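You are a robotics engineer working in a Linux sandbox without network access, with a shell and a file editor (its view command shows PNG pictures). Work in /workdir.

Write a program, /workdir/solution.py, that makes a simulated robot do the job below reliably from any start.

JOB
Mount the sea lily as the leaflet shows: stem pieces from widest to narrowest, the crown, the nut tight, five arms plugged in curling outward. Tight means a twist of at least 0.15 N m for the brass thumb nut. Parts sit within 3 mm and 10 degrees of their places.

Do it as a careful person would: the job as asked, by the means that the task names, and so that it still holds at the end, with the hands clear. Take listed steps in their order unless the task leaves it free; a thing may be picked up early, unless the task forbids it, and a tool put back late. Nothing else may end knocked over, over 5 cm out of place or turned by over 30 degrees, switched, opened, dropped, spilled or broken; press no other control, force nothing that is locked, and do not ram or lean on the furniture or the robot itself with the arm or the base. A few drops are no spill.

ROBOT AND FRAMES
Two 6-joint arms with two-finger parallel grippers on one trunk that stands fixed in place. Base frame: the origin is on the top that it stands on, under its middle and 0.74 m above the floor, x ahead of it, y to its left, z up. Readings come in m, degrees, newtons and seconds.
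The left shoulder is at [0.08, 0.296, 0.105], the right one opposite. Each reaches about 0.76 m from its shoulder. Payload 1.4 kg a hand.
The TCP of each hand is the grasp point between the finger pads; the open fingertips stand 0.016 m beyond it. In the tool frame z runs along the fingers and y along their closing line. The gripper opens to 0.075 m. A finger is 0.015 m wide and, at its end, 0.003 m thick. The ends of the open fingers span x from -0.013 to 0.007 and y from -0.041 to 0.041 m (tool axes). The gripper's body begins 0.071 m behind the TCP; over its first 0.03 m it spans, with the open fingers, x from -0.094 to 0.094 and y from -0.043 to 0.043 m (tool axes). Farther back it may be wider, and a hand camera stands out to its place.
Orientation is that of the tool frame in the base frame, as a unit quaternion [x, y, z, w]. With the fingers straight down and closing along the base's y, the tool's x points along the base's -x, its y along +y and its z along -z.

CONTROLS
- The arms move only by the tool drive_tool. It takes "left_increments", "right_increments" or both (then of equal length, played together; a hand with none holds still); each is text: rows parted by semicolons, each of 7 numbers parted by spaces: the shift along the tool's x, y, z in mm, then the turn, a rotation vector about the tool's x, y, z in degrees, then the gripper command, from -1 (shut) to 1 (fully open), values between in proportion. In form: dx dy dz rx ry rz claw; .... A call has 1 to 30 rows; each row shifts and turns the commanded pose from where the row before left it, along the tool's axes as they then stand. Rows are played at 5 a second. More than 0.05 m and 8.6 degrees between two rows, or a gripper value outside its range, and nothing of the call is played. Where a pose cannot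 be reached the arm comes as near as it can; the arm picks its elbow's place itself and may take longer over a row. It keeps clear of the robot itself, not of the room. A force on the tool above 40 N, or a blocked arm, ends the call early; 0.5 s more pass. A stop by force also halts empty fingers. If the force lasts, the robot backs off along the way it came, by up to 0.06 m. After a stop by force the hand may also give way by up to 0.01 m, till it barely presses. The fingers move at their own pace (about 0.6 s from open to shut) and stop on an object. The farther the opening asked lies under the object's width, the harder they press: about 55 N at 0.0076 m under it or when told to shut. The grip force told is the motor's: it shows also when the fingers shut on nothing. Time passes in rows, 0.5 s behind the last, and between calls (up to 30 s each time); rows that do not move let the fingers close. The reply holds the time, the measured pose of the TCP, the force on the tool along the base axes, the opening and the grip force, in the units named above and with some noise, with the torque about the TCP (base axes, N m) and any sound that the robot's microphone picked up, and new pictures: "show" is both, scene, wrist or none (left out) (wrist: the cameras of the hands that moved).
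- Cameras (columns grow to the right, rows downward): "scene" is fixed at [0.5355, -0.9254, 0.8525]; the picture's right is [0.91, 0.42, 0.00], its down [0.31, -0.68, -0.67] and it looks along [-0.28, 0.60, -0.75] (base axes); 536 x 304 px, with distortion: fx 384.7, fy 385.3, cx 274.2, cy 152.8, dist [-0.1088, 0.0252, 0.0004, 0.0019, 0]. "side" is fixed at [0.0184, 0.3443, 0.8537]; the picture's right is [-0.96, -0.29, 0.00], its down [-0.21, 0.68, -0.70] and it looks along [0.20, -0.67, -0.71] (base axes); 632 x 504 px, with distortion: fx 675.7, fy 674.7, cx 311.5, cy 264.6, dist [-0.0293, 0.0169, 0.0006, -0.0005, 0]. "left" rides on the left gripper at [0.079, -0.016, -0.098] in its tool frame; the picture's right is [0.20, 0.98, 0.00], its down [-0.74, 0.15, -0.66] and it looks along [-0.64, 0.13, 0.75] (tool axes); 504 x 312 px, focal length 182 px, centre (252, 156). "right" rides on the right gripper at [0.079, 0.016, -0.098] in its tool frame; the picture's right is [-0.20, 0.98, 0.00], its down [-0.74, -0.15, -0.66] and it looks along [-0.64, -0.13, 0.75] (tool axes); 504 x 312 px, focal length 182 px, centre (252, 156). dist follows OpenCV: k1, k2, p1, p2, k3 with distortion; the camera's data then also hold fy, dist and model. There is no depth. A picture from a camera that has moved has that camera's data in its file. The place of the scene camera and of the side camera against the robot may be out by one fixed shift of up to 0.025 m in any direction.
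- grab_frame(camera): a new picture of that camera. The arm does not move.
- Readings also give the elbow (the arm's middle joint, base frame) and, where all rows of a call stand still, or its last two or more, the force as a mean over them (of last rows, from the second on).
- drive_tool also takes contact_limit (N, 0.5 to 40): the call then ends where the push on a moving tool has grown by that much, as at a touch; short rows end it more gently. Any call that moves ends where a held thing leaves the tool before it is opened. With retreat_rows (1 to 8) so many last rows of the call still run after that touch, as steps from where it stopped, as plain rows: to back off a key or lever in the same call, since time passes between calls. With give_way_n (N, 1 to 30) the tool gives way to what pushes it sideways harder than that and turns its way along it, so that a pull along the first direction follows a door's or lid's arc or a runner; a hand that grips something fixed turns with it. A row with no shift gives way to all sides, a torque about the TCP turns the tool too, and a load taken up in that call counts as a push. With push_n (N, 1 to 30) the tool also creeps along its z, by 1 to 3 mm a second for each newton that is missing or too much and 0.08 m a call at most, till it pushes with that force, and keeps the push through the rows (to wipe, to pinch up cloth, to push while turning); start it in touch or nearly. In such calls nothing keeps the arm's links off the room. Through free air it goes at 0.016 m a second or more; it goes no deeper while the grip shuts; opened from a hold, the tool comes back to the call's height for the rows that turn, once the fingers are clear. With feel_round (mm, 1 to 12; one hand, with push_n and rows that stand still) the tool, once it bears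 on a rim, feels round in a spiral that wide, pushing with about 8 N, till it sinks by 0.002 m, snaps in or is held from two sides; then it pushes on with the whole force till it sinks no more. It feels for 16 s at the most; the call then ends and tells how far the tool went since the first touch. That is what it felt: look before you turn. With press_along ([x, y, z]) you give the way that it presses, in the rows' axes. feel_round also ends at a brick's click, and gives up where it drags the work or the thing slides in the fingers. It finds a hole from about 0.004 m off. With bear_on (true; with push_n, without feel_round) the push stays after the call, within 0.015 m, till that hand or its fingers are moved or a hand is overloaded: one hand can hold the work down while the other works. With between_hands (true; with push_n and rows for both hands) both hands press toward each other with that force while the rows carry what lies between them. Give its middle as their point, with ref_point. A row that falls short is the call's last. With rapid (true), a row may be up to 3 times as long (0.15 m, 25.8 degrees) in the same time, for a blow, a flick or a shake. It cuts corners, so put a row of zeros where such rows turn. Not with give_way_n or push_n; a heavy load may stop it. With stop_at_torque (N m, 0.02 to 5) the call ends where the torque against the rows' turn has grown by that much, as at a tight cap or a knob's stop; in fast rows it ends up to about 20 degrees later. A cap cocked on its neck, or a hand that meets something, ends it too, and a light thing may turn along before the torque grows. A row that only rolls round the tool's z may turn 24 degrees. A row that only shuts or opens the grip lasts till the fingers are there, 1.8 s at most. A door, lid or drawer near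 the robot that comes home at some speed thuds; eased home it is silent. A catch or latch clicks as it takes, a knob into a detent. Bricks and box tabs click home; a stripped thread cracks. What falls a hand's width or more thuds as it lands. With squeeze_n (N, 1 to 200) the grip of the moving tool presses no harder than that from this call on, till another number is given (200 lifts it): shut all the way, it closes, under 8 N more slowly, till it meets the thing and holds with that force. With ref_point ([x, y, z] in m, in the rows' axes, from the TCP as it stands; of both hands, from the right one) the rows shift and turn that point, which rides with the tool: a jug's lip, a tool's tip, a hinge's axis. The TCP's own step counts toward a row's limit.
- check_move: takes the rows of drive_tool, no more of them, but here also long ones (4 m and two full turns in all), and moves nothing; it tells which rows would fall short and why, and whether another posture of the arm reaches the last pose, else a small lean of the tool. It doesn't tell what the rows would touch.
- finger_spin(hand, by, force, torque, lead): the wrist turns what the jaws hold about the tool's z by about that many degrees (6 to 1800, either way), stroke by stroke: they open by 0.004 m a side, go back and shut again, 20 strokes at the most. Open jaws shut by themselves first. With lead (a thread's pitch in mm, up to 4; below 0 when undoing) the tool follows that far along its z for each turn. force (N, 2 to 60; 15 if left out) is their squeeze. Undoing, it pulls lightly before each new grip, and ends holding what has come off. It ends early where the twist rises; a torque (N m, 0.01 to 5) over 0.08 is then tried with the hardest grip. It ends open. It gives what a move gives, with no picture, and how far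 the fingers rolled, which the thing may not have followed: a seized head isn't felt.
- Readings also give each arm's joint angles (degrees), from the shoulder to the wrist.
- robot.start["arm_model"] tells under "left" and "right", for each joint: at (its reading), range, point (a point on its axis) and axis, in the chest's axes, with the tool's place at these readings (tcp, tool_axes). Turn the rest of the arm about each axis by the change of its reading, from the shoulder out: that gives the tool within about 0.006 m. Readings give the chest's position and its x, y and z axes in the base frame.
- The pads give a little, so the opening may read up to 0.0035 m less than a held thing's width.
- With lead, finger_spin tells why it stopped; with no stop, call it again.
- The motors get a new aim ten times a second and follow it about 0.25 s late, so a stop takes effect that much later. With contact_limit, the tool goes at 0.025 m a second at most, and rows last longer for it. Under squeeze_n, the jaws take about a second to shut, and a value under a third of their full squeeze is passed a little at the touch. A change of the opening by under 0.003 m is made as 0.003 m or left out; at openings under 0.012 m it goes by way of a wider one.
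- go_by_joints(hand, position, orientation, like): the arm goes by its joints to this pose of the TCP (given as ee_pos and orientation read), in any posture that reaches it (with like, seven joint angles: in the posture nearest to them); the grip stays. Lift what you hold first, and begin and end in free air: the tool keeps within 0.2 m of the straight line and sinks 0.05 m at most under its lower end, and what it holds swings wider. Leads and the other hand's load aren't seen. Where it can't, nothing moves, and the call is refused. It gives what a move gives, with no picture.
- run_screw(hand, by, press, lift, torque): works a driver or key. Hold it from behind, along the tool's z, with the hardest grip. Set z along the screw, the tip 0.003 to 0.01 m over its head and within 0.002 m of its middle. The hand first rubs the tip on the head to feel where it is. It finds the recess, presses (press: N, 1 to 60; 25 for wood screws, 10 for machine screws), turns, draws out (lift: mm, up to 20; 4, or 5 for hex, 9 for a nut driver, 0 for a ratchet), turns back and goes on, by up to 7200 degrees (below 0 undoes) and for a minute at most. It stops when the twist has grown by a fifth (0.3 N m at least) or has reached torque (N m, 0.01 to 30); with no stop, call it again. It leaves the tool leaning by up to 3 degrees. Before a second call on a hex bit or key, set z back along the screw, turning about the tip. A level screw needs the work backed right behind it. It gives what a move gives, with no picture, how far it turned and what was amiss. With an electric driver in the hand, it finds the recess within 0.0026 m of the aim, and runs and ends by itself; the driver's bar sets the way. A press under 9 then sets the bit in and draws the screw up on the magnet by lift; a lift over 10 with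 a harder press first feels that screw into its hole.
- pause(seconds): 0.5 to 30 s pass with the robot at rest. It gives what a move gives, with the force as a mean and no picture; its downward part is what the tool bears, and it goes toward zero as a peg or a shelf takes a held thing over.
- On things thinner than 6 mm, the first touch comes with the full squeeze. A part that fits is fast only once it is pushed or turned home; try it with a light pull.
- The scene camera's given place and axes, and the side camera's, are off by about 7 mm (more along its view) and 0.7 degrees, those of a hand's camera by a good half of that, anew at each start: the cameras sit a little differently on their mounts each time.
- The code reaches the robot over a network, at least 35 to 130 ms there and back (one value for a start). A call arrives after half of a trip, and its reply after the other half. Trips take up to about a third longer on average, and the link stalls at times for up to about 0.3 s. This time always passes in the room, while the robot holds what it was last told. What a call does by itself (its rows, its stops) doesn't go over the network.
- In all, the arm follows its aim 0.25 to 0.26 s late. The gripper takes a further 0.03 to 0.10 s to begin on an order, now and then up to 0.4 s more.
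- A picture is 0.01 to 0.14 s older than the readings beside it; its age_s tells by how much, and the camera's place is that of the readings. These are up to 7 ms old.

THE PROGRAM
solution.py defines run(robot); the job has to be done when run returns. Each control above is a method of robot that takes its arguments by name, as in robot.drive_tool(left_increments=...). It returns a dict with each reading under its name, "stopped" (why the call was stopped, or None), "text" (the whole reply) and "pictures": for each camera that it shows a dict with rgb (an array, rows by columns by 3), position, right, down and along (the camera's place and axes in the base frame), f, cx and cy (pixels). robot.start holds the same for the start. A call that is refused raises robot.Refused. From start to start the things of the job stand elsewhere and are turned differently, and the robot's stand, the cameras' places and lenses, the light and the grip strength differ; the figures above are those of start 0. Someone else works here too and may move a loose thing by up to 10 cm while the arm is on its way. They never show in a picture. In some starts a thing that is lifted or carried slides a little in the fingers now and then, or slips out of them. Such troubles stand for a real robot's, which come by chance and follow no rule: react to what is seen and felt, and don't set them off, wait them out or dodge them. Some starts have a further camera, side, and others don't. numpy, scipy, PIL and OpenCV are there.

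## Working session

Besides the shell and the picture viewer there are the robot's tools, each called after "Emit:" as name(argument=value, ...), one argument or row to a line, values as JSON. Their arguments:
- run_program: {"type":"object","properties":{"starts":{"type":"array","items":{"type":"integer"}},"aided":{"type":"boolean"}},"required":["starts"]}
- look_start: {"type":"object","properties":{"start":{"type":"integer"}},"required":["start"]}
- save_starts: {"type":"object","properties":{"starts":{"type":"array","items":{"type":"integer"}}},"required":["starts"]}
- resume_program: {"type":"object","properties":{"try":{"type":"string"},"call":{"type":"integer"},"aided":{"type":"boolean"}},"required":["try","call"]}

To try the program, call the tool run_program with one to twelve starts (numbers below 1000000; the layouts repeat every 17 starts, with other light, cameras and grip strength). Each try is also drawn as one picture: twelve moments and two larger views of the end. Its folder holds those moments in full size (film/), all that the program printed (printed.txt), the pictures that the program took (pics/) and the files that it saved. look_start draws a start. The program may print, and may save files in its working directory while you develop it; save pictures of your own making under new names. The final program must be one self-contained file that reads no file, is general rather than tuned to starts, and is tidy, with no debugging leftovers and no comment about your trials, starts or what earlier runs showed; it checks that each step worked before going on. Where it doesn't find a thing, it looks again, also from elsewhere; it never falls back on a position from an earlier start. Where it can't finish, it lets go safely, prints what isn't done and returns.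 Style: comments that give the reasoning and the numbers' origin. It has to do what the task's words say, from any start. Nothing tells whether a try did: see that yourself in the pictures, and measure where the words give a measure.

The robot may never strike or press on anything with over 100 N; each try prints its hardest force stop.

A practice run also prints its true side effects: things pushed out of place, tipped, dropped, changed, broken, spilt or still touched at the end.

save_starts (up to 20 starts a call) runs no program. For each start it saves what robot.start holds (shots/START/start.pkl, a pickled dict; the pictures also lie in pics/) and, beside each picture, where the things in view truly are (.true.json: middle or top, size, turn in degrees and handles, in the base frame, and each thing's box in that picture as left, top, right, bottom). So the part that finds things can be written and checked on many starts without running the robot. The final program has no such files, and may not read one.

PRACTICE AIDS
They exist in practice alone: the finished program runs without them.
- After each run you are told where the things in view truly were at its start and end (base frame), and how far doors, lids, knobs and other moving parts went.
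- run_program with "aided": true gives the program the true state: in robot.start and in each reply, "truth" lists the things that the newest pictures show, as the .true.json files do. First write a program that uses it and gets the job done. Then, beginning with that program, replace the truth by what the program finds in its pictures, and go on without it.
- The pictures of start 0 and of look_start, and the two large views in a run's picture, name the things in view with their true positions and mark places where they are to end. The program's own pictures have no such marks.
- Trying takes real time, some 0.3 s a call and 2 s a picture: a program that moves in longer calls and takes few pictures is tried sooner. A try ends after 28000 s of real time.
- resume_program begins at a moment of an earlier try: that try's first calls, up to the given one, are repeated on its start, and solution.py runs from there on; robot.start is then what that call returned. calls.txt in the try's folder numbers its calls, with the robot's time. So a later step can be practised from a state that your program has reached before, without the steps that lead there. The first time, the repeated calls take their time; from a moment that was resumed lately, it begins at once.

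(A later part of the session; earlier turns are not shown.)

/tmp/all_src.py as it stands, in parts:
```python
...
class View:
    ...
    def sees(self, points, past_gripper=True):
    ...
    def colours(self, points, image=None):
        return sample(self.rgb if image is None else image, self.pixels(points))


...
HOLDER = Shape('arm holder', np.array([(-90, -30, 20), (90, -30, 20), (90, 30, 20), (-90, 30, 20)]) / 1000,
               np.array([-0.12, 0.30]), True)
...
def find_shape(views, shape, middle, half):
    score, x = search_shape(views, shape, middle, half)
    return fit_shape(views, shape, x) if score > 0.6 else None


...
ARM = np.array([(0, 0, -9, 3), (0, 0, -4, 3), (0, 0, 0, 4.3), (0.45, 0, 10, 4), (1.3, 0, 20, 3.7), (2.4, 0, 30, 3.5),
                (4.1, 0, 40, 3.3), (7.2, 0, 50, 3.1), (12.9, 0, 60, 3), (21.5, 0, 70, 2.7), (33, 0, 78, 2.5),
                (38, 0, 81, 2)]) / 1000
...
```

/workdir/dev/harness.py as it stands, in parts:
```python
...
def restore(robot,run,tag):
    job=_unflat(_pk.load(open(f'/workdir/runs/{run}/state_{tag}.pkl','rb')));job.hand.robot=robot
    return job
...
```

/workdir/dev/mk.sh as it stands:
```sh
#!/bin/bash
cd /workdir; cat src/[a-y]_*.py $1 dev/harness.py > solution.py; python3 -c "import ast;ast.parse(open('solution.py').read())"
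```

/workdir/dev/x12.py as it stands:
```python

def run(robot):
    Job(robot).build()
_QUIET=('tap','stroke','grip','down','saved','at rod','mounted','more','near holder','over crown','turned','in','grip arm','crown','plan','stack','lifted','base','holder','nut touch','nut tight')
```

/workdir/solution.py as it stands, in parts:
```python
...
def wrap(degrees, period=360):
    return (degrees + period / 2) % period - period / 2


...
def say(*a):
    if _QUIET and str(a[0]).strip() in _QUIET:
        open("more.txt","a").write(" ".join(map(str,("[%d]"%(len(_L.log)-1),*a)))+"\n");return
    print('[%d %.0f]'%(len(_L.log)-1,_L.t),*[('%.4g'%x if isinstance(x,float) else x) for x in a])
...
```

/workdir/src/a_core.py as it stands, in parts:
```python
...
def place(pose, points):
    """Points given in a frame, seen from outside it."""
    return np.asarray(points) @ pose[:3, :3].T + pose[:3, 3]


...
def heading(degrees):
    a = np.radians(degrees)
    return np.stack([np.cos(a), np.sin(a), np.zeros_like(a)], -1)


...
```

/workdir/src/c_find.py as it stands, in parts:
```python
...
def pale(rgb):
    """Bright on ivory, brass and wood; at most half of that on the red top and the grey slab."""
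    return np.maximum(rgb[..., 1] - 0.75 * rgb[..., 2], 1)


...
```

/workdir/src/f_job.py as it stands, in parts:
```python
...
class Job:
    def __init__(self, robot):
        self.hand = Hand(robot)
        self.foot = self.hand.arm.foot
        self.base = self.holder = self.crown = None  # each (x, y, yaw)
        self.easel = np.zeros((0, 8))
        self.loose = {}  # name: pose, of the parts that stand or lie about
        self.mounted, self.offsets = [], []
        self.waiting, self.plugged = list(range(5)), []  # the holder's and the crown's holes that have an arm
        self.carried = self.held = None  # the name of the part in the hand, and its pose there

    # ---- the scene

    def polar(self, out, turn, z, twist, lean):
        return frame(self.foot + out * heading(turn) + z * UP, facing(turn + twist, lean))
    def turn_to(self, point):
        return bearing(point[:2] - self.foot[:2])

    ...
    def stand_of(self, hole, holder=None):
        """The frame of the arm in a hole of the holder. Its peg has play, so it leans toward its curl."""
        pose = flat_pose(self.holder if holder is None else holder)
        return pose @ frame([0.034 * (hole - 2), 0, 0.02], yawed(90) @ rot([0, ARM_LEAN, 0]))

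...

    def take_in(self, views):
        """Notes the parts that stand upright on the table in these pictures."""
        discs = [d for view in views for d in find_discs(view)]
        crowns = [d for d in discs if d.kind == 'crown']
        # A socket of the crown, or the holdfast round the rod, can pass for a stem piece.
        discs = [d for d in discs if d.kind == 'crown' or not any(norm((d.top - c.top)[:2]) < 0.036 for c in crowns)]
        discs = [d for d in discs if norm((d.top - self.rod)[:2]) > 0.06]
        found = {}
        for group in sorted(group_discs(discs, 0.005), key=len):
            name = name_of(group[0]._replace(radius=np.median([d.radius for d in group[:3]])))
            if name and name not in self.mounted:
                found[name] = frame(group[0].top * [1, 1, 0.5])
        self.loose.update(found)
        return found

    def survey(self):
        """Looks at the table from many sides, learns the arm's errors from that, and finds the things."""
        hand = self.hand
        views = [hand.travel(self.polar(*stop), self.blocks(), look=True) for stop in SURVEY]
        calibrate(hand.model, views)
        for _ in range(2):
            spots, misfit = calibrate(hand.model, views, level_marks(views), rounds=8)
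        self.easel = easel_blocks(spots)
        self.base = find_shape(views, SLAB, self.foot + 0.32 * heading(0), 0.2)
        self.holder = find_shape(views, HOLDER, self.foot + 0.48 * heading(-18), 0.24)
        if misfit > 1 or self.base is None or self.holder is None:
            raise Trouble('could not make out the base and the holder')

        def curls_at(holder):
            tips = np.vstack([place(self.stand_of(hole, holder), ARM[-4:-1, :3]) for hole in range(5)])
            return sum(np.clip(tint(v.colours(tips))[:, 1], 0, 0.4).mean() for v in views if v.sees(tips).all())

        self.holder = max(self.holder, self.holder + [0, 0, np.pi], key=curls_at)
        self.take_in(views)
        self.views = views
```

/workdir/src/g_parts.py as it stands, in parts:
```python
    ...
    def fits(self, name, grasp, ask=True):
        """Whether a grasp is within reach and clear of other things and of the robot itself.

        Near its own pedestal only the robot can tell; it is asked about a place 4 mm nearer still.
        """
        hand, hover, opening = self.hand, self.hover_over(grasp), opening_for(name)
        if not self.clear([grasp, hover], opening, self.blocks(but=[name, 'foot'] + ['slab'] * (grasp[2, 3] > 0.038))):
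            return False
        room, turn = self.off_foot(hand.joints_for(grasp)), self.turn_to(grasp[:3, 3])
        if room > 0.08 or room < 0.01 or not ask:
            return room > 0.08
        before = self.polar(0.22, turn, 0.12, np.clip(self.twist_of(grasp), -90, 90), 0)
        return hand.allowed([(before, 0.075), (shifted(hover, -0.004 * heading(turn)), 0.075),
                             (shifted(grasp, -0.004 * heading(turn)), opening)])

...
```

```bash
cd /workdir && cat src/i_arms.py
```

```text
    # ---- the holder

    def look_at_holder(self):
        """Seen from the side, both its ends show clearly."""
        self.hand.opening = 0.075
        view = self.look_at(np.r_[self.holder[:2], 0.02], (0.28, 0.24), (50, 40, 60, 30, 20), (45, 50, 40, 55, 35))
        before = self.holder
        self.locate_holder([view])
        say('holder', (self.holder - before) * 1000)

    def move_holder(self, goals, wanted=lambda goal: True):
        """Slides the holder over the table, by its near end, to the first of the goals that will do."""
        hand, start = self.hand, flat_pose(self.holder)
        # The base may come to be turned, so the whole circle that it sweeps is kept free.
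        others = self.blocks(but=['holder'])
        swept = np.vstack([others, block(self.rod, SLAB_TOP, 0.088)])
        arms = np.vstack([others] + [part_blocks('arm', self.stand_of(hole)) for hole in self.waiting])
        outward = 180 * (start[:3, 0] @ (start[:3, 3] - self.foot) < 0)
        grips = [start @ frame(along * heading(outward) + low_grip(facing(0, lean)) * UP, facing(outward, lean))
                 for along in (-0.05, -0.07, -0.083) for lean in (15, 25, 33)]
        grips = [g for g in grips if self.clear([g, backed(g)], 0.075, arms)]
        outline = np.array([(x, y, 0.02) for x in np.linspace(-0.09, 0.09, 9) for y in (-0.03, 0.04)])
        for goal in goals if grips else ():
            stops = [flat_pose(x) for x in np.linspace(self.holder, goal, 7)]
            room = [clearance(np.c_[place(s, outline), 0 * outline[:, 0]], swept) for s in stops]
            if min(room) < min(0.012, room[0] - 0.001, room[-1] - 0.001 if len(goals) == 1 else 1) or not wanted(goal):
                continue
            grip = next((g for g in grips if self.clear([s @ inverse(start) @ g for s in stops], 0.075, others)), None)
            if grip is not None:
                break
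        else:
            return False
        say('drag', self.holder, goal, place(inverse(start), grip[:3, 3]), lean_of(grip))
        hand.opening = 0.075
        hand.travel(backed(grip), self.blocks())
        hand.line(grip, 0.01)
        hand.settle(grip, 0.0015)
        hand.grip(0)
        if abs(hand.width - 0.059) > 0.004:
            raise Trouble('the fingers did not get the holder')
        held, first = inverse(start) @ hand.pose, self.holder
        steps = int(max(norm(goal[:2] - first[:2]) / 0.008, abs(goal[2] - first[2]) / 0.05)) + 1
        self.wring(lambda k: shifted(flat_pose(first + (goal - first) * k / steps) @ held, 0.002 * UP), 0, steps, 1)
        hand.settle(flat_pose(goal) @ held, 0.002)
        say('dragged', hand.width, hand.force)
        self.holder = np.array(goal)
        hand.release(0.075)
        hand.line(backed(hand.pose))
        self.look_at_holder()
        return True

    def draw_holder_near(self):
        """Brings the arms that are left to where the hand gets straight behind them."""
        moves = product(np.arange(-0.22, 0.01, 0.02), np.arange(-0.1, 0.07, 0.02), np.radians(np.arange(-60, 21, 10)))
        goals = [self.holder + move for move in sorted(moves, key=lambda m: norm(np.multiply(m, [1, 2, 0.15])))]
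        ends = {max(self.waiting), min(self.waiting)}
        before = self.holder
        if self.move_holder(goals, lambda goal: all(self.holder_grasp(hole, [0], goal, 7) for hole in ends)):
            self.holder_home = before if self.holder_home is None else self.holder_home
            return True
        return False

    def return_holder(self, again):
        for _ in range(3):
            if self.holder_home is None or norm((self.holder - self.holder_home) * [1, 1, 0.1]) < 0.015:
                return
            self.look_at_holder()
            if not self.move_holder([self.holder_home]):
                break
        raise Trouble('the holder is not back in its place')

    # ---- the arms

    def holder_grasp(self, hole, swings, holder=None, room=3):
        """The first (swing, lean) with which the hand gets at the arm in this hole, or None."""
        for swing in swings:
            for lean in (42, 47, 37, 52) if abs(wrap(swing, 180)) < 10 else (55, 60):
                grasp = stalk_grasp(self.stand_of(hole, holder), swing, lean)
                poses = [grasp, backed(grasp), shifted(grasp, 0.035 * UP)]
                if self.clear(poses, ARM_OPENING, self.blocks(but=['holder']), room=room):
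                    return swing, lean
        return None

    def next_arm(self):
        """The nearest arm in the holder and how to grasp it. Far off, the hand cannot get straight behind it."""
        hole = min(self.waiting, key=lambda h: norm(self.stand_of(h)[:3, 3] - self.foot))
        choice = self.holder_grasp(hole, (0, 5, 180))
        if choice is None and self.draw_holder_near():
            choice = self.holder_grasp(hole, (0, 5, 180))
        choice = choice or self.holder_grasp(hole, (10, 15, 20, 25, 30, 170, 160))
        if choice is None:
            raise Trouble('an arm is out of reach')
        return hole, *choice

    def take_arm(self, hole, swing, lean):
        """Draws an arm out of the holder. False if the holder has been moved."""
        hand, before = self.hand, self.holder
        hand.opening, self.last_seen = ARM_OPENING, self.stand_of(hole)[:3, 3]
        view = hand.travel(backed(stalk_grasp(self.stand_of(hole), swing, lean)), self.blocks(), look=True)
        self.locate_holder([view])
        say('near holder', (self.holder - before) * 1000)
        if norm((self.holder - before) * [1, 1, 0.1]) > 0.006 or hand.view is not view:
            return False
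        grasp = stalk_grasp(self.stand_of(hole), swing, lean)
        hand.line(grasp, 0.008)
        hand.settle(grasp, 0.0006)
        hand.grip(0, look=True)
        say('grip arm', hole, swing, lean, hand.width, (inverse(hand.pose) @ self.stand_of(hole))[:3, 3] * 1000)
        if not 0.004 < hand.width < 0.009:
            raise Trouble('the fingers did not get the arm')
        holder = fit_shape([hand.view], HOLDER, self.holder)
        stand, first = self.stand_of(hole, holder), hand.pose
        self.carry('arm', stand, stalk_grasp(stand, swing, lean))
        self.waiting.remove(hole)
        # A leaning peg wedges in its hole and takes the holder along, so the arm is first set straight.
        straight = stand @ frame(-PEG / 2 * UP, rot([0, -ARM_LEAN, 0])) @ frame(PEG / 2 * UP) @ inverse(stand) @ first
        hand.line(straight)
        hand.line(shifted(straight, 0.019 * UP), 0.003, onward=True, shake=0.5, look=True)
        holder = fit_shape([hand.view], HOLDER, self.holder)
        say('lifted', None if holder is None else (holder - self.holder) * 1000, truth(self, 'holder'))
        if holder is None or norm(holder[:2] - self.holder[:2]) > 0.004:
            hand.line(straight, 0.003, onward=True, shake=0.5)
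            hand.release(ARM_OPENING)
            self.waiting.append(hole)
            raise Trouble('the holder came up with the arm')
        hand.line(shifted(straight, 0.035 * UP), 0.01, onward=True)
        return True

    @property
    def free(self):
        return [k for k in range(5) if k not in self.plugged]

    def look_at_crown(self):
        """Finds base and crown anew. The crown's turn shows in its free sockets."""
        self.hand.opening, top = ARM_OPENING, self.rod + CROWN_TOP * UP
        before = self.base
        self.base = self.locate(SLAB, before, [self.look_at(self.rod + 0.07 * UP, (0.3, 0.33), (0, -20, 20), (42, 46, 50))])
        top = self.rod + CROWN_TOP * UP
        say('base', (self.base - before) * [1000, 1000, 57.3], truth(self, 'base'))

        def shown(eye):
            if self.crown is None:
                return self.free
            hiding = np.vstack([[*top + 0.006 * UP, 0.0115]] + [part_balls('arm', self.socket_of(k)) for k in self.plugged])
            return [k for k in self.free if in_sight(self.socket_of(k)[:3, 3], eye, hiding, 0.0025)]

        if self.crown is not None:
            self.crown = np.r_[self.base[:2], self.crown[2]]
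        if not self.free:
            return
        for twists in ((0, 10, -10, 20, -20, 30, -30), (40, 30, 20), (-40, -30, -20)):
            view = self.look_at(top, (0.18, 0.21, 0.24), twists, (42, 46, 50), liked=shown)
            crown, share = fit_crown(view, top, None if self.crown is None else self.crown[2], shown(view.eye) or self.free)
            say('crown', shown(view.eye), (crown[:2] - self.base[:2]) * 1000, np.degrees(crown[2]), None if self.crown is None else np.degrees(crown[2] - self.crown[2]), share, truth(self, 'crown'))
            if share > 0.5:
                self.crown = crown
                return
        raise Trouble('could not make out the sockets of the crown')

    def socket_for(self, held):
        """The free socket in which an arm that is held so can be plugged best, or None."""
        poses = {k: self.socket_of(k) @ inverse(held) for k in self.free}
        for k, pose in sorted(poses.items(), key=lambda item: abs(self.twist_of(item[1]) - 12)):
            if self.clear([pose, shifted(pose, 0.03 * UP), self.way_out(pose)], ARM_OPENING, self.blocks(), 0.001):
                return k
        return None

    @staticmethod
    def way_out(pose):
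        return shifted(pose, 0.03 * UP - 0.03 * pose[:3, 2])

    def turn_wanted(self):
        """By how much the crown is still to be turned. That is always clockwise, which cannot undo the nut.

        Under the nut the crown may turn by itself or take the base along; then the base has to come
        full circle. Else the crown ends as the leaflet has it.
        """
        base = np.degrees(self.base[2] - self.base_yaw)
        crown = np.degrees(self.crown[2] - self.base[2]) + 90
        if self.free:
            return -360
        if not -18 < wrap(base) < 10:
            return -(base % 360)
        return 0 if self.base_turns or abs(wrap(crown, 72)) < 7 else -(crown % 72) - 3

    def turn_possible(self, pose, most):
        """How far the hand can swing clockwise round the rod from this pose."""
        axis, blocks, by = frame(self.rod), self.blocks(but=range(5)), 0
        while by > most:
            then = axis @ frame([0, 0, 0], yawed(max(by - 4, most))) @ inverse(axis) @ pose
            if self.twist_of(then) < -44 or not self.clear([then, self.way_out(then)], ARM_OPENING, blocks):
                break
            by = max(by - 4, most)
        return by

    def turn_and_leave(self):
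        """Turns the crown by the plugged arm that the hand holds, and lets go."""
        hand = self.hand
        by, first, before = self.turn_possible(hand.pose, self.turn_wanted()), hand.pose, self.base[2]
        if by < -3:
            self.swing_round(self.crown, by)
        turned = wrap(bearing(hand.pose[:3, 1]) - bearing(first[:3, 1]))
        say('turned', by, turned, hand.force, hand.reply['right_wrist_torque'])
        self.crown = self.crown + [0, 0, np.radians(turned + min(6, -turned / 4))]  # the peg's play and the pads give that much
        hand.release(ARM_OPENING)
        hand.line(self.way_out(hand.pose), 0.008, look=True)
        crown = self.crown[2]
        self.look_at_crown()
        if turned < -25:
            self.base_turns = wrap(np.degrees(self.base[2] - before)) < turned / 2

    def turn_crown(self):
        """Takes hold of a plugged arm to turn the crown on."""
        hand, best = self.hand, (-3, None, None)
        for swing, k, lean in product((0, 180, 150, -150, 120, -120), self.plugged, (42, 52)):
            grasp = stalk_grasp(self.socket_of(k), swing, lean)
            if self.clear([grasp, backed(grasp), self.way_out(grasp)], ARM_OPENING, self.blocks(but=[k]), 0.001):
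                best = min(best, (self.turn_possible(grasp, self.turn_wanted()), k, grasp), key=lambda b: b[0])
            if best[0] <= max(-30, self.turn_wanted()):
                break
        _, k, grasp = best
        if grasp is None:
            raise Trouble('found no hold to turn the crown by')
        hand.opening = ARM_OPENING
        hand.travel(self.way_out(grasp), self.blocks())
        hand.line(grasp, 0.008)
        hand.settle(grasp, 0.001)
        hand.grip(0)
        say('regrip', k, hand.width)
        if hand.width < 0.004:
            raise Trouble('the fingers did not get the arm')
        self.turn_and_leave()

    def plug(self, k):
        hand, socket = self.hand, self.socket_of(k)
        tip, mouth = place(self.held, -PEG * UP), socket[:3, 3]
        axes = (socket @ inverse(self.held))[:3, :3]
        hand.travel(frame(mouth + 0.025 * UP - axes @ tip, axes), self.blocks(), look=True)
        self.last_seen = self.rod
        # A touch beside the socket tells whether the arm has slid down in the fingers.
        beside = 0.007 * socket[:3, 1] * (1 if (k + 1) % 5 in self.free else -1)
        hand.line(frame(mouth + beside + 0.012 * UP - axes @ tip, axes), 0.008)
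        slid = hand.touch(tip, mouth + beside + 0.01 * UP, 0.016) - CROWN_TOP
        say('over crown', hand.width, self.twist_of(hand.pose), 'slid', slid * 1000)
        tip = tip - slid * axes[2]
        hand.settle(frame(mouth + 0.003 * UP - axes @ tip, axes), 0.0006)
        if not hand.feed(tip, mouth + 0.003 * UP, CROWN_TOP - 0.006, 0.0005):
            raise Trouble('an arm does not go into its socket')
        aim = hand.model.tool(hand.aim, hand.side)
        home = shifted(aim, (CROWN_TOP - PEG - 0.006 - place(aim, tip)[2]) * UP)
        hand.line(home, 0.002, onward=True, shake=0.6)
        depth = CROWN_TOP - place(hand.pose, tip)[2]
        say('in', (place(hand.pose, tip) - mouth) * 1000, hand.force)
        hand.line(shifted(home, 0.005 * UP), onward=True)
        if not PEG - 0.003 < depth < PEG + 0.0035:
            raise Trouble('an arm does not sit in its socket')
        self.plugged.append(k)
        hand.load = NO_LOAD

    def plug_arm(self, again):
        """Brings one more arm to the crown, and turns that on so that the next socket comes within reach."""
        count = len(self.plugged)
        if again or self.crown is None:
            self.look_at_crown()
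            self.look_at_holder()
        for _ in range(12):
            hole, swing, lean = self.next_arm()
            stand = self.stand_of(hole)
            k = self.socket_for(inverse(stalk_grasp(stand, swing, lean)) @ stand)
            if k is None:
                self.turn_crown()
            elif self.take_arm(hole, swing, lean):
                self.plug(k)
                return self.turn_and_leave()
        raise Trouble('an arm could not be brought to the crown')

    def square_up(self, again):
        for _ in range(10):
            if again:
                self.look_at_crown()
            if not self.turn_wanted():
                return
            self.turn_crown()
        raise Trouble('the base is not turned back')

    # ---- the whole job

    def back_off(self):
        """Frees the hand after a step has failed. What it holds is set down on the table."""
        hand = self.hand
        if len(hand.load):
            hand.line(shifted(hand.pose, 0.03 * UP), 0.008, shake=0.5)
            lean = lean_of(hand.pose)
            goals = (self.spot_for(self.carried, self.held, lean - less) for less in (0, 10, 20))
            goal = next((goal for goal in goals if goal is not None), None)
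            if goal is not None:
                self.put_down(goal)
                self.last_seen = self.loose.pop(self.carried)[:3, 3]
                return
        hand.release(max(hand.width + 0.012, ARM_OPENING))
        hand.line(self.way_out(hand.pose), 0.008)
        hand.robot.pause(seconds=3)  # what has fallen may still roll

    def attempt(self, step, *what):
        for tries in range(4):
            try:
                return step(*what, tries > 0)
            except Trouble as trouble:
                say('TROUBLE', trouble)
                save(self, 'trouble%d' % len(self.hand.robot.log))
                self.back_off()
                if tries == 3:
                    raise

    def build(self):
        self.survey()
        self.last_seen = self.foot + 0.2 * heading(0)
        say('base', self.base, 'holder', self.holder, len(self.loose), len(self.easel))
        save(self, 'survey')
        for name in list(PARTS)[:-1]:
            self.attempt(self.mount, name)
        save(self, 'nut')
        self.attempt(self.screw_nut)
        save(self, 'tight')
        self.finish()

    def finish(self):
        self.base_yaw, self.base_turns, self.holder_home = self.base[2], False, None
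        while self.free:
            self.attempt(self.plug_arm)
            save(self, 'arm%d' % len(self.plugged))
        self.attempt(self.square_up)
        self.attempt(self.return_holder)
        self.hand.travel(self.polar(0.25, -60, 0.15, 45, 0), self.blocks())
        say('DONE', np.degrees(wrap(self.base[2] - self.base_yaw, 2 * np.pi)), wrap(np.degrees(self.crown[2] - self.base[2]) + 90, 72))
```

View /workdir/start0/pics/000_side.png

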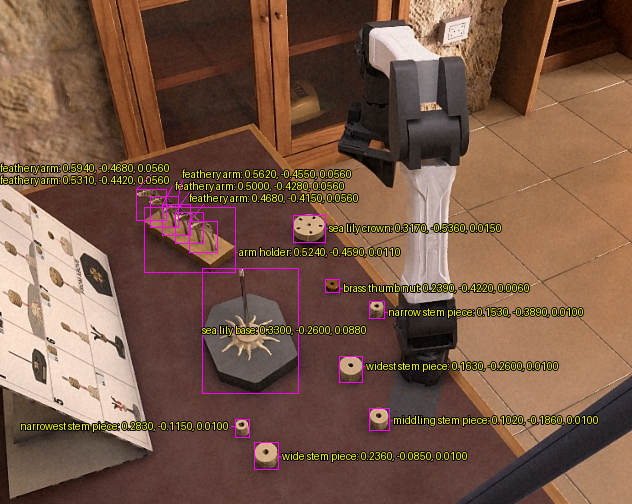

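```bash
cd /workdir && ls runs | tail -50; cat dev/lay.py; python3 dev/lay.py | head -40
```

```text
007_start10
008_start0
008_start1
008_start10
008_start12
008_start14
008_start16
008_start2
008_start4
008_start5
008_start6
008_start7
008_start9
009_start3
009_start7
009_start9
010_start3
010_start7
011_start0
011_start10
012_start0
012_start10
013_start0
013_start10
014_start0
015_start0
016_start0
017_start0
018_start0
019_start0
020_start0
021_start0
022_start0
022_start1
022_start2
022_start3
022_start4
022_start5
023_start1
024_start10
024_start11
024_start12
024_start13
024_start6
024_start7
024_start8
024_start9
025_start6
026_start6
027_start8
import json,glob,numpy as np
def layout(s):
    T={}
    arms=[]
    for f in glob.glob(f'/workdir/shots/{s}/pics/*.true.json'):
        for t in json.load(open(f))['things']:
            if t['name']=='feathery arm':
                if t['centre'] not in [a['centre'] for a in arms]: arms.append(t)
            else: T[t['name']]=t
    return T,arms
if __name__=='__main__':
  for s in range(17):
    T,arms=layout(s)
    def pr(n):
        if n not in T: return '  none  '
        c=T[n]['centre']; r=np.hypot(c[0]-.06,c[1]+.3); a=np.degrees(np.arctan2(c[1]+.3,c[0]-.06))
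        return '%3.0f/%4.0f'%(r*1000,a)
    print('%2d'%s,*[pr(n) for n in ['widest stem piece','wide stem piece','middling stem piece','narrow stem piece','narrowest stem piece','sea lily crown','brass thumb nut','sea lily base','arm holder']],'by %d'%T['sea lily base']['yaw'],'curl',arms[0]['yaw'] if arms else None, len(arms),'side' if glob.glob(f'shots/{s}/pics/*side.png') else '',sep='|')
 0|110/  21|278/  51|121/  70|129/ -44|290/  40|349/ -43|217/ -34|273/   8|490/ -19|by -54|curl|67.0|5|side
 1|200/  22|259/  54|143/  57|195/  51|313/  30|377/ -38|273/ -27|298/  -1|482/ -21|by -45|curl|53.0|5|side
 2|174/ -21| 94/  29|124/  73|131/ -42|255/  44|384/ -38|262/ -36|301/   0|451/ -23|by -53|curl|47.0|5|side
 3|147/  19|301/  47|182/  71|152/  -8|239/  40|342/ -35|209/ -16|308/   3|521/ -19|by -60|curl|54.0|5|side
 4| 98/  14|266/  51|176/  85|195/ -23|181/  50|328/ -43|183/ -43|283/  11|472/ -19|by -32|curl|15.0|5|side
 5|112/ -25|294/  22|187/  50|267/ -39|156/   7|468/ -30|328/ -41|327/ -10|  none  |by -72|curl|75.0|5|side
 6|104/  18|232/  36|214/  70|113/ -30|239/  50|307/ -37|216/ -34|282/   9|467/ -22|by -44|curl|22.0|5|side
 7|133/  24|327/  42|217/  72|106/ -33|201/  46|407/ -31|296/ -26|309/   8|480/ -16|by -62|curl|70.0|5|side
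 8|109/  13|238/  66|129/  47|158/ -13|215/  51|354/ -25|243/ -40|262/  10|494/ -15|by -37|curl|58.0|5|side
 9|103/  43|214/  53|138/  66|139/ -28|102/ -11|250/ -45|361/ -25|264/   5|520/ -19|by -8|curl|55.0|5|side
10| 83/  27|245/  44|269/  71|210/ -31|164/  42|368/ -31|276/ -21|284/  10|525/ -14|by -64|curl|17.0|5|side
11|158/ -37|272/  37|124/  45|224/ -26|254/  47|372/ -38|299/ -29|317/   6|464/ -20|by -25|curl|23.0|5|side
12|167/ -23|339/  46|123/  68|105/   6|204/  47|416/ -29|246/ -32|309/   4|532/ -17|by -78|curl|34.0|5|side
13|126/  23|246/  63|188/  78|227/ -41|201/  29|402/ -34|233/ -27|269/   5|483/ -17|by -42|curl|73.0|5|side
14|237/ -45|269/  12|216/  49|150/ -24|267/ -20|412/ -34|295/ -32|363/  -7|556/ -18|by -31|curl|77.0|5|side
15|141/  13|157/  66|223/  56|205/ -40|218/  33|437/ -38|291/ -38|305/  -2|551/ -23|by -40|curl|9.0|5|side
16| 94/ -39|216/  66|188/  22|159/ -48|219/  33|377/ -34|212/ -21|278/  -2|472/ -22|by -39|curl|42.0|5|side
```

```bash
cd /workdir && cat > /tmp/curl.py <<'EOF'
exec(open('/workdir/dev/off.py').read())
runs=['022_start%d'%k for k in range(6)]+['024_start%d'%k for k in range(6,14)]
for run in runs:
    job=restore(None,run,'survey');V=job.views
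    hold=find_shape(V,HOLDER,job.foot+0.48*heading(-18),0.24)
    if heading(np.degrees(hold[2]))@(np.r_[hold[:2],0]-job.foot)<0: hold=hold+[0,0,np.pi]
    out=[]
    for h in (hold,hold+[0,0,np.pi]):
        tips=np.vstack([place(job.stand_of(hole,h),ARM[-5:-1,:3]) for hole in range(5)])
        along=0.017*heading(np.degrees(h[2]))
        s=[]
        for v in V:
            ok=v.sees(tips)&v.sees(tips+along)&v.sees(tips-along)
            if ok.mean()<0.6: continue
            im=np.log(pale(v.rgb))
            c=v.colours(tips,im)[:,0]-0.5*(v.colours(tips+along,im)[:,0]+v.colours(tips-along,im)[:,0])
            s.append(c[ok].mean())
        out.append(s)
    print(run,'%.2f %.2f'%(np.sum(out[0]),np.sum(out[1])),np.array(out[0]),np.array(out[1]))
EOF
python3 /tmp/curl.py
```

```text
022_start0 0.36 0.06 [0.03 0.06 0.1  0.17] [ 0.06 -0.02  0.03  0.03 -0.02  0.01 -0.04]
022_start1 1.27 -0.24 [0.21 0.07 0.84 0.15] [-0.03 -0.02 -0.04  0.07  0.02  0.    0.03 -0.23 -0.05]
022_start2 2.22 -0.58 [0.19 0.07 0.06 0.12 0.65 0.94 0.19] [-0.13 -0.01 -0.03 -0.01 -0.03 -0.04 -0.33 -0.01]
022_start3 1.51 -0.03 [0.31 0.12 0.12 0.22 0.5  0.24] [ 0.09  0.06  0.06  0.05  0.11 -0.34 -0.05]
022_start4 3.88 -0.34 [0.6  0.21 0.1  0.66 0.88 0.77 0.67] [-0.21 -0.1  -0.11 -0.21 -0.18  0.52 -0.05]
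022_start5 0.06 -0.09 [0.06] [-0.09  0.    0.  ]
024_start6 3.56 -0.22 [0.51 0.15 0.16 0.54 0.7  0.92 0.58] [-0.23 -0.09  0.05 -0.09 -0.14  0.25  0.02]
024_start7 0.53 -0.11 [0.03 0.09 0.1  0.3 ] [-0.04 -0.02 -0.02 -0.03  0.   -0.01  0.  ]
024_start8 0.54 -0.07 [0.19 0.35] [-0.02 -0.   -0.05  0.    0.  ]
024_start9 1.12 -0.20 [0.12 0.02 0.02 0.14 0.49 0.32] [-0.02 -0.    0.01 -0.03  0.11 -0.24 -0.03]
024_start10 0.52 -0.36 [0.52] [-0.14 -0.23]
024_start11 3.33 -0.21 [ 0.49 -0.05 -0.02  0.57  0.74  0.96  0.64] [-0.2  -0.06  0.01 -0.17 -0.18  0.34  0.05]
024_start12 0.96 -0.54 [0.12 0.01 0.32 0.5 ] [-0.08 -0.03 -0.02 -0.07 -0.28 -0.06]
024_start13 0.08 0.18 [-0.02  0.1 ] [ 0.13 -0.02  0.03  0.02 -0.    0.03]
```

```bash
cd /workdir && python3 - <<'EOF'
import re
p='src/f_job.py';s=open(p).read()
old=s[s.index("\n        def curls_at(holder):"):s.index("        self.take_in(views)\n        self.views")]
s=s.replace(old,"        self.holder[2] = np.radians(self.turn_to(self.holder) + wrap(np.degrees(self.holder[2]) - self.turn_to(self.holder), 180))\n        self.face_holder(views)\n")
s=s.replace('''    def take_in(self, views):''','''    def face_holder(self, views):
        """The holder is alike at both ends. The arms' curls, paler than the gaps between them, tell its sides apart."""
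        def contrast(holder, view):
            curls = np.vstack([place(self.stand_of(hole, holder), ARM[-5:-1, :3]) for hole in self.waiting])
            points = curls + np.array([0, 0.017, -0.017])[:, None, None] * heading(np.degrees(holder[2]))
            shade, shown = np.log(pale(view.colours(points))), view.sees(points).all(0)
            return ((shade[0] - shade[1:].mean(0)) * shown).mean()

        turned = self.holder + [0, 0, np.pi]
        say('curl', sum(contrast(self.holder, view) for view in views), sum(contrast(turned, view) for view in views))
        if sum(contrast(turned, view) - contrast(self.holder, view) for view in views) > 0.25:
            self.holder = turned

    def take_in(self, views):''')
s=s.replace('''        self.carried = self.held = None  # the name of the part in the hand, and its pose there
''','''        self.carried = self.held = None  # the name of the part in the hand, and its pose there
        self.last_seen = self.foot + 0.2 * heading(0)  # where to look first for a missing part
        self.base_yaw = self.holder_home = None  # how base and holder are to be left, once they have been moved
        self.base_turns = False  # whether the base goes along when the crown is turned
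''')
open(p,'w').write(s)
p='src/i_arms.py';s=open(p).read()
s=s.replace('''        say('holder', (self.holder - before) * 1000)
''','''        say('holder', (self.holder - before) * 1000)
        if self.holder_home is None and len(self.waiting) == 5:
            self.face_holder([view])
''')
s=s.replace("        self.last_seen = self.foot + 0.2 * heading(0)\n","")
s=s.replace("self.base_yaw, self.base_turns, self.holder_home = self.base[2], False, None","self.base_yaw = self.base[2]")
open(p,'w').write(s)
EOF
dev/mk.sh dev/x12.py && grep -n "face_holder" solution.py && python3 -m pyflakes solution.py 2>/dev/null | head
```

```text
1213:    def face_holder(self, views):
1254:        self.face_holder(views)
1555:            self.face_holder([view])
```

Emit:
run_program(
  starts=[0,5,11,13],
  aided=true,
)

```text
start 0: the program ran to its end; ended at 42 s after 15 calls; force stops 0; side effects: none; picture: runs/028_start0/film.png
truly, at the start (base frame, m): sea lily base middle [0.33, -0.26, 0.088], turned -54.0 degrees; widest stem piece middle [0.163, -0.26, 0.01], turned -56.0 degrees; wide stem piece middle [0.236, -0.085, 0.01], turned -50.0 degrees; middling stem piece middle [0.102, -0.186, 0.01], turned -78.0 degrees; narrow stem piece middle [0.153, -0.389, 0.01], turned -59.0 degrees; narrowest stem piece middle [0.283, -0.115, 0.01], turned -17.0 degrees; sea lily crown middle [0.317, -0.536, 0.015], turned -9.0 degrees; feathery arm middle [0.468, -0.415, 0.056], turned 67.0 degrees; feathery arm middle [0.5, -0.428, 0.056], turned 67.0 degrees; feathery arm middle [0.531, -0.442, 0.056], turned 67.0 degrees; feathery arm middle [0.562, -0.455, 0.056], turned 67.0 degrees; feathery arm middle [0.594, -0.468, 0.056], turned 67.0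 degrees; brass thumb nut middle [0.239, -0.422, 0.006], turned -122.0 degrees; arm holder middle [0.524, -0.459, 0.011], turned -23.0 degrees
truly, at the end (base frame, m): sea lily base middle [0.36, -0.188, 0.088], turned -54.0 degrees; widest stem piece middle [0.163, -0.26, 0.01], turned -56.0 degrees; wide stem piece middle [0.236, -0.085, 0.01], turned -50.0 degrees; middling stem piece middle [0.102, -0.186, 0.01], turned -78.0 degrees; narrow stem piece middle [0.153, -0.389, 0.01], turned -59.0 degrees; narrowest stem piece middle [0.283, -0.115, 0.01], turned -17.0 degrees; sea lily crown middle [0.317, -0.536, 0.015], turned -9.0 degrees; feathery arm middle [0.468, -0.415, 0.056], turned 67.0 degrees; feathery arm middle [0.5, -0.428, 0.056], turned 67.0 degrees; feathery arm middle [0.531, -0.442, 0.056], turned 67.0 degrees; feathery arm middle [0.562, -0.455, 0.056], turned 67.0 degrees; feathery arm middle [0.594, -0.468, 0.056], turned 67.0 degrees; brass thumb nut middle [0.239, -0.422, 0.006], turned -122.0 degrees; arm holder middle [0.524, -0.459, 0.011], turned -23.0 degrees; sea lily leaflet middle [0.595, -0.152, 0.133], turned -52.0 degrees
[15 42] curl 0.7813957 0.054079443
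908, in run | File "solution.py", line 1883, in run | File "solution.py", line 1866, in build | File "solution.py", line 1853, in attempt | File "solution.py", line 1471, in mount | File "solution.py", line 1441, in bring_to_rod | File "solution.py", line 1409, in take | File "solution.py", line 1345, in plan | File "solution.py", line 1285, in fits | TypeError: can't multiply sequence by non-int of type 'numpy.bool'

start 5: the program ran to its end; ended at 41 s after 15 calls; force stops 0; side effects: none; picture: runs/028_start5/film.png
truly, at the start (base frame, m): sea lily base middle [0.382, -0.355, 0.088], turned -72.0 degrees; widest stem piece middle [0.161, -0.348, 0.01], turned -59.0 degrees; wide stem piece middle [0.333, -0.191, 0.01], turned -69.0 degrees; middling stem piece middle [0.18, -0.156, 0.01], turned -27.0 degrees; narrow stem piece middle [0.268, -0.468, 0.01], turned -43.0 degrees; narrowest stem piece middle [0.215, -0.282, 0.01], turned -56.0 degrees; sea lily crown middle [0.463, -0.537, 0.015], turned -73.0 degrees; feathery arm middle [0.591, -0.446, 0.056], turned 75.0 degrees; feathery arm middle [0.624, -0.455, 0.056], turned 75.0 degrees; feathery arm middle [0.657, -0.464, 0.056], turned 75.0 degrees; feathery arm middle [0.69, -0.472, 0.056], turned 75.0 degrees; feathery arm middle [0.723, -0.481, 0.056], turned 75.0 degrees; brass thumb nut middle [0.308, -0.514, 0.006], turned -106.0 degrees; clamp thumb nut middle [-0.113, 0.17, 0.007], turned -135.0 degrees
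truly, at the end (base frame, m): sea lily base middle [0.382, -0.355, 0.088], turned -72.0 degrees; widest stem piece middle [0.161, -0.348, 0.01], turned -59.0 degrees; wide stem piece middle [0.333, -0.191, 0.01], turned -69.0 degrees; middling stem piece middle [0.18, -0.156, 0.01], turned -27.0 degrees; narrow stem piece middle [0.268, -0.468, 0.01], turned -43.0 degrees; narrowest stem piece middle [0.215, -0.282, 0.01], turned -56.0 degrees; sea lily crown middle [0.463, -0.537, 0.015], turned -73.0 degrees; feathery arm middle [0.591, -0.446, 0.056], turned 75.0 degrees; feathery arm middle [0.624, -0.455, 0.056], turned 75.0 degrees; feathery arm middle [0.657, -0.464, 0.056], turned 75.0 degrees; feathery arm middle [0.69, -0.472, 0.056], turned 75.0 degrees; feathery arm middle [0.723, -0.481, 0.056], turned 75.0 degrees; brass thumb nut middle [0.308, -0.514, 0.006], turned -106.0 degrees; arm holder middle [0.652, -0.482, 0.011], turned -15.0 degrees; sea lily leaflet middle [0.64, -0.158, 0.133], turned -43.0 degrees; clamp thumb nut middle [-0.113, 0.17, 0.007], turned -135.0 degrees
[15 41] curl -0.0076973215 -0.028157532
908, in run | File "solution.py", line 1883, in run | File "solution.py", line 1866, in build | File "solution.py", line 1853, in attempt | File "solution.py", line 1471, in mount | File "solution.py", line 1441, in bring_to_rod | File "solution.py", line 1409, in take | File "solution.py", line 1345, in plan | File "solution.py", line 1285, in fits | TypeError: can't multiply sequence by non-int of type 'numpy.bool'

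start 11: the program ran to its end; ended at 42 s after 15 calls; force stops 0; side effects: none; picture: runs/028_start11/film.png
truly, at the start (base frame, m): sea lily base middle [0.375, -0.267, 0.088], turned -25.0 degrees; widest stem piece middle [0.187, -0.394, 0.01], turned -16.0 degrees; wide stem piece middle [0.277, -0.136, 0.01], turned -71.0 degrees; middling stem piece middle [0.147, -0.212, 0.01], turned -78.0 degrees; narrow stem piece middle [0.261, -0.399, 0.01], turned -84.0 degrees; narrowest stem piece middle [0.232, -0.113, 0.01], turned -65.0 degrees; sea lily crown middle [0.354, -0.528, 0.015], turned -64.0 degrees; feathery arm middle [0.487, -0.387, 0.056], turned 23.0 degrees; feathery arm middle [0.501, -0.418, 0.056], turned 23.0 degrees; feathery arm middle [0.514, -0.449, 0.056], turned 23.0 degrees; feathery arm middle [0.528, -0.48, 0.056], turned 23.0 degrees; feathery arm middle [0.541, -0.512, 0.056], turned 23.0 degrees; brass thumb nut middle [0.321, -0.446, 0.006], turned -144.0 degrees; arm holder middle [0.497, -0.457, 0.011], turned -67.0 degrees
truly, at the end (base frame, m): sea lily base middle [0.375, -0.267, 0.088], turned -25.0 degrees; widest stem piece middle [0.187, -0.394, 0.01], turned -16.0 degrees; wide stem piece middle [0.277, -0.136, 0.01], turned -71.0 degrees; middling stem piece middle [0.147, -0.212, 0.01], turned -78.0 degrees; narrow stem piece middle [0.261, -0.399, 0.01], turned -84.0 degrees; narrowest stem piece middle [0.232, -0.113, 0.01], turned -65.0 degrees; sea lily crown middle [0.354, -0.528, 0.015], turned -64.0 degrees; feathery arm middle [0.487, -0.387, 0.056], turned 23.0 degrees; feathery arm middle [0.501, -0.418, 0.056], turned 23.0 degrees; feathery arm middle [0.514,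 -0.449, 0.056], turned 23.0 degrees; feathery arm middle [0.528, -0.48, 0.056], turned 23.0 degrees; feathery arm middle [0.541, -0.512, 0.056], turned 23.0 degrees; brass thumb nut middle [0.321, -0.446, 0.006], turned -144.0 degrees; arm holder middle [0.497, -0.457, 0.011], turned -67.0 degrees; sea lily leaflet middle [0.551, -0.127, 0.133], turned -42.0 degrees
[15 42] curl 2.6450844 -0.120797284
908, in run | File "solution.py", line 1883, in run | File "solution.py", line 1866, in build | File "solution.py", line 1853, in attempt | File "solution.py", line 1471, in mount | File "solution.py", line 1441, in bring_to_rod | File "solution.py", line 1409, in take | File "solution.py", line 1345, in plan | File "solution.py", line 1285, in fits | TypeError: can't multiply sequence by non-int of type 'numpy.bool'

start 13: the program ran to its end; ended at 41 s after 15 calls; force stops 0; side effects: none; picture: runs/028_start13/film.png
truly, at the start (base frame, m): sea lily base middle [0.328, -0.278, 0.088], turned -42.0 degrees; widest stem piece middle [0.176, -0.251, 0.01], turned -45.0 degrees; wide stem piece middle [0.17, -0.08, 0.01], turned -27.0 degrees; middling stem piece middle [0.099, -0.116, 0.01], turned -39.0 degrees; narrow stem piece middle [0.231, -0.449, 0.01], turned -7.0 degrees; narrowest stem piece middle [0.235, -0.202, 0.01], turned -52.0 degrees; sea lily crown middle [0.395, -0.523, 0.015], turned -20.0 degrees; feathery arm middle [0.462, -0.406, 0.056], turned 73.0 degrees; feathery arm middle [0.494, -0.416, 0.056], turned 73.0 degrees; feathery arm middle [0.527, -0.426, 0.056], turned 73.0 degrees; feathery arm middle [0.559, -0.436, 0.056], turned 73.0 degrees; feathery arm middle [0.592, -0.447, 0.056], turned 73.0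 degrees; brass thumb nut middle [0.267, -0.406, 0.006], turned -103.0 degrees; sea lily leaflet middle [0.516, -0.032, 0.133], turned -51.0 degrees; arm holder middle [0.521, -0.444, 0.011], turned -17.0 degrees
truly, at the end (base frame, m): sea lily base middle [0.328, -0.278, 0.088], turned -42.0 degrees; widest stem piece middle [0.176, -0.251, 0.01], turned -45.0 degrees; narrow stem piece middle [0.231, -0.449, 0.01], turned -7.0 degrees; narrowest stem piece middle [0.235, -0.202, 0.01], turned -52.0 degrees; sea lily crown middle [0.395, -0.523, 0.015], turned -20.0 degrees; feathery arm middle [0.462, -0.406, 0.056], turned 73.0 degrees; feathery arm middle [0.494, -0.416, 0.056], turned 73.0 degrees; feathery arm middle [0.527, -0.426, 0.056], turned 73.0 degrees; feathery arm middle [0.559, -0.436, 0.056], turned 73.0 degrees; feathery arm middle [0.592, -0.447, 0.056], turned 73.0 degrees; brass thumb nut middle [0.267, -0.406, 0.006], turned -103.0 degrees; arm holder middle [0.521, -0.444, 0.011], turned -17.0 degrees; sea lily leaflet middle [0.516, -0.032, 0.133], turned -51.0 degrees
[15 41] curl 0.40187076 0.094925314
908, in run | File "solution.py", line 1883, in run | File "solution.py", line 1866, in build | File "solution.py", line 1853, in attempt | File "solution.py", line 1471, in mount | File "solution.py", line 1441, in bring_to_rod | File "solution.py", line 1409, in take | File "solution.py", line 1345, in plan | File "solution.py", line 1285, in fits | TypeError: can't multiply sequence by non-int of type 'numpy.bool'
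```

```bash
cd /workdir && sed -i "s/\['slab'\] \* (grasp\[2, 3\] > 0.038)/['slab'] * bool(grasp[2, 3] > 0.038)/" src/g_parts.py src/f_job.py && dev/mk.sh dev/x12.py && pip list 2>/dev/null | grep -i -E "flake|lint|mypy|ruff"
```

```text
(no output)
```

Emit:
run_program(
  starts=[0],
  aided=true,
)

```text
start 0: the program ran to its end; ended at 1171 s after 509 calls; force stops 0; side effects: none; picture: runs/029_start0/film.png
truly, at the start (base frame, m): sea lily base middle [0.33, -0.26, 0.088], turned -54.0 degrees; widest stem piece middle [0.163, -0.26, 0.01], turned -56.0 degrees; wide stem piece middle [0.236, -0.085, 0.01], turned -50.0 degrees; middling stem piece middle [0.102, -0.186, 0.01], turned -78.0 degrees; narrow stem piece middle [0.153, -0.389, 0.01], turned -59.0 degrees; narrowest stem piece middle [0.283, -0.115, 0.01], turned -17.0 degrees; sea lily crown middle [0.317, -0.536, 0.015], turned -9.0 degrees; feathery arm middle [0.468, -0.415, 0.056], turned 67.0 degrees; feathery arm middle [0.5, -0.428, 0.056], turned 67.0 degrees; feathery arm middle [0.531, -0.442, 0.056], turned 67.0 degrees; feathery arm middle [0.562, -0.455, 0.056], turned 67.0 degrees; feathery arm middle [0.594, -0.468, 0.056], turned 67.0 degrees; brass thumb nut middle [0.239, -0.422, 0.006], turned -122.0 degrees; arm holder middle [0.524, -0.459, 0.011], turned -23.0 degrees
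truly, at the end (base frame, m): sea lily base middle [0.32, -0.254, 0.088], turned 140.0 degrees; widest stem piece middle [0.321, -0.252, 0.046], turned 148.0 degrees; wide stem piece middle [0.322, -0.252, 0.066], turned 101.0 degrees; middling stem piece middle [0.322, -0.251, 0.086], turned 93.0 degrees; narrow stem piece middle [0.321, -0.251, 0.106], turned -133.0 degrees; narrowest stem piece middle [0.322, -0.251, 0.126], turned 145.0 degrees; sea lily crown middle [0.321, -0.252, 0.151], turned -150.0 degrees; feathery arm middle [0.283, -0.261, 0.201], turned -168.0 degrees; feathery arm middle [0.318, -0.292, 0.201], turned -96.0 degrees; feathery arm middle [0.357, -0.268, 0.201], turned -26.0 degrees; feathery arm middle [0.532, -0.48, 0.056], turned 41.0 degrees; feathery arm middle [0.554, -0.505, 0.056], turned 41.0 degrees; brass thumb nut middle [0.321, -0.252, 0.172], turned 89.0 degrees; arm holder middle [0.496, -0.467, 0.011], turned -49.0 degrees; sea lily leaflet middle [0.595, -0.152, 0.133], turned -52.0 degrees
[15 42] curl 0.78394765 -0.070789985
[138 299]    >> drive_tool {} OOR: row 2 (row 2: the arm would meet the robot's body; short by 0.011 m and 0.0 degrees)
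[357 827]    >> drive_tool {'stop_at_torque': 0.2} stopped in row 17 (right hand): the torque grew by the amount asked
[365 841] curl 0.6999809 -0.27349076
[373 858] TROUBLE the holder came up with the arm
[379 875] curl 0.0034190654 -0.18505375
[387 893] TROUBLE the holder came up with the arm
[393 910] curl 0.7767997 -0.28768057
[454 1047] drag [ 0.52 -0.46 -0.48] [ 0.5  -0.46 -0.83] [-0.05  0.    0.02] 33
[461 1064] dragged 0.0598 [-0.3  0.7 -0.1]
[494 1139] TROUBLE found no place to look from
[496 1142]    >> drive_tool {} OOR: row 3 (row 3: joint 4 at its end (1 is at the shoulder); short by 0.003 m and 0.0 degrees)
[498 1148] TROUBLE found no place to look from
[500 1150]    >> drive_tool {} OOR: row 3 (row 3: joint 4 at its end (1 is at the shoulder); short by 0.006 m and 0.0 degrees)
[502 1156] TROUBLE found no place to look from
[504 1159]    >> drive_tool {} OOR: row 3 (row 3: joint 4 at its end (1 is at the shoulder); short by 0.006 m and 0.0 degrees)
[506 1164] TROUBLE found no place to look from
[508 1167]    >> drive_tool {} OOR: row 3 (row 3: joint 4 at its end (1 is at the shoulder); short by 0.005 m and 0.0 degrees)
ost recent call last): | File "solution.py", line 1908, in run | File "solution.py", line 1883, in run | File "solution.py", line 1870, in build | File "solution.py", line 1875, in finish | File "solution.py", line 1853, in attempt | File "solution.py", line 1810, in plug_arm | File "solution.py", line 1698, in look_at_crown | File "solution.py", line 1180, in look_at | <run_path>.Trouble: found no place to look from
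```

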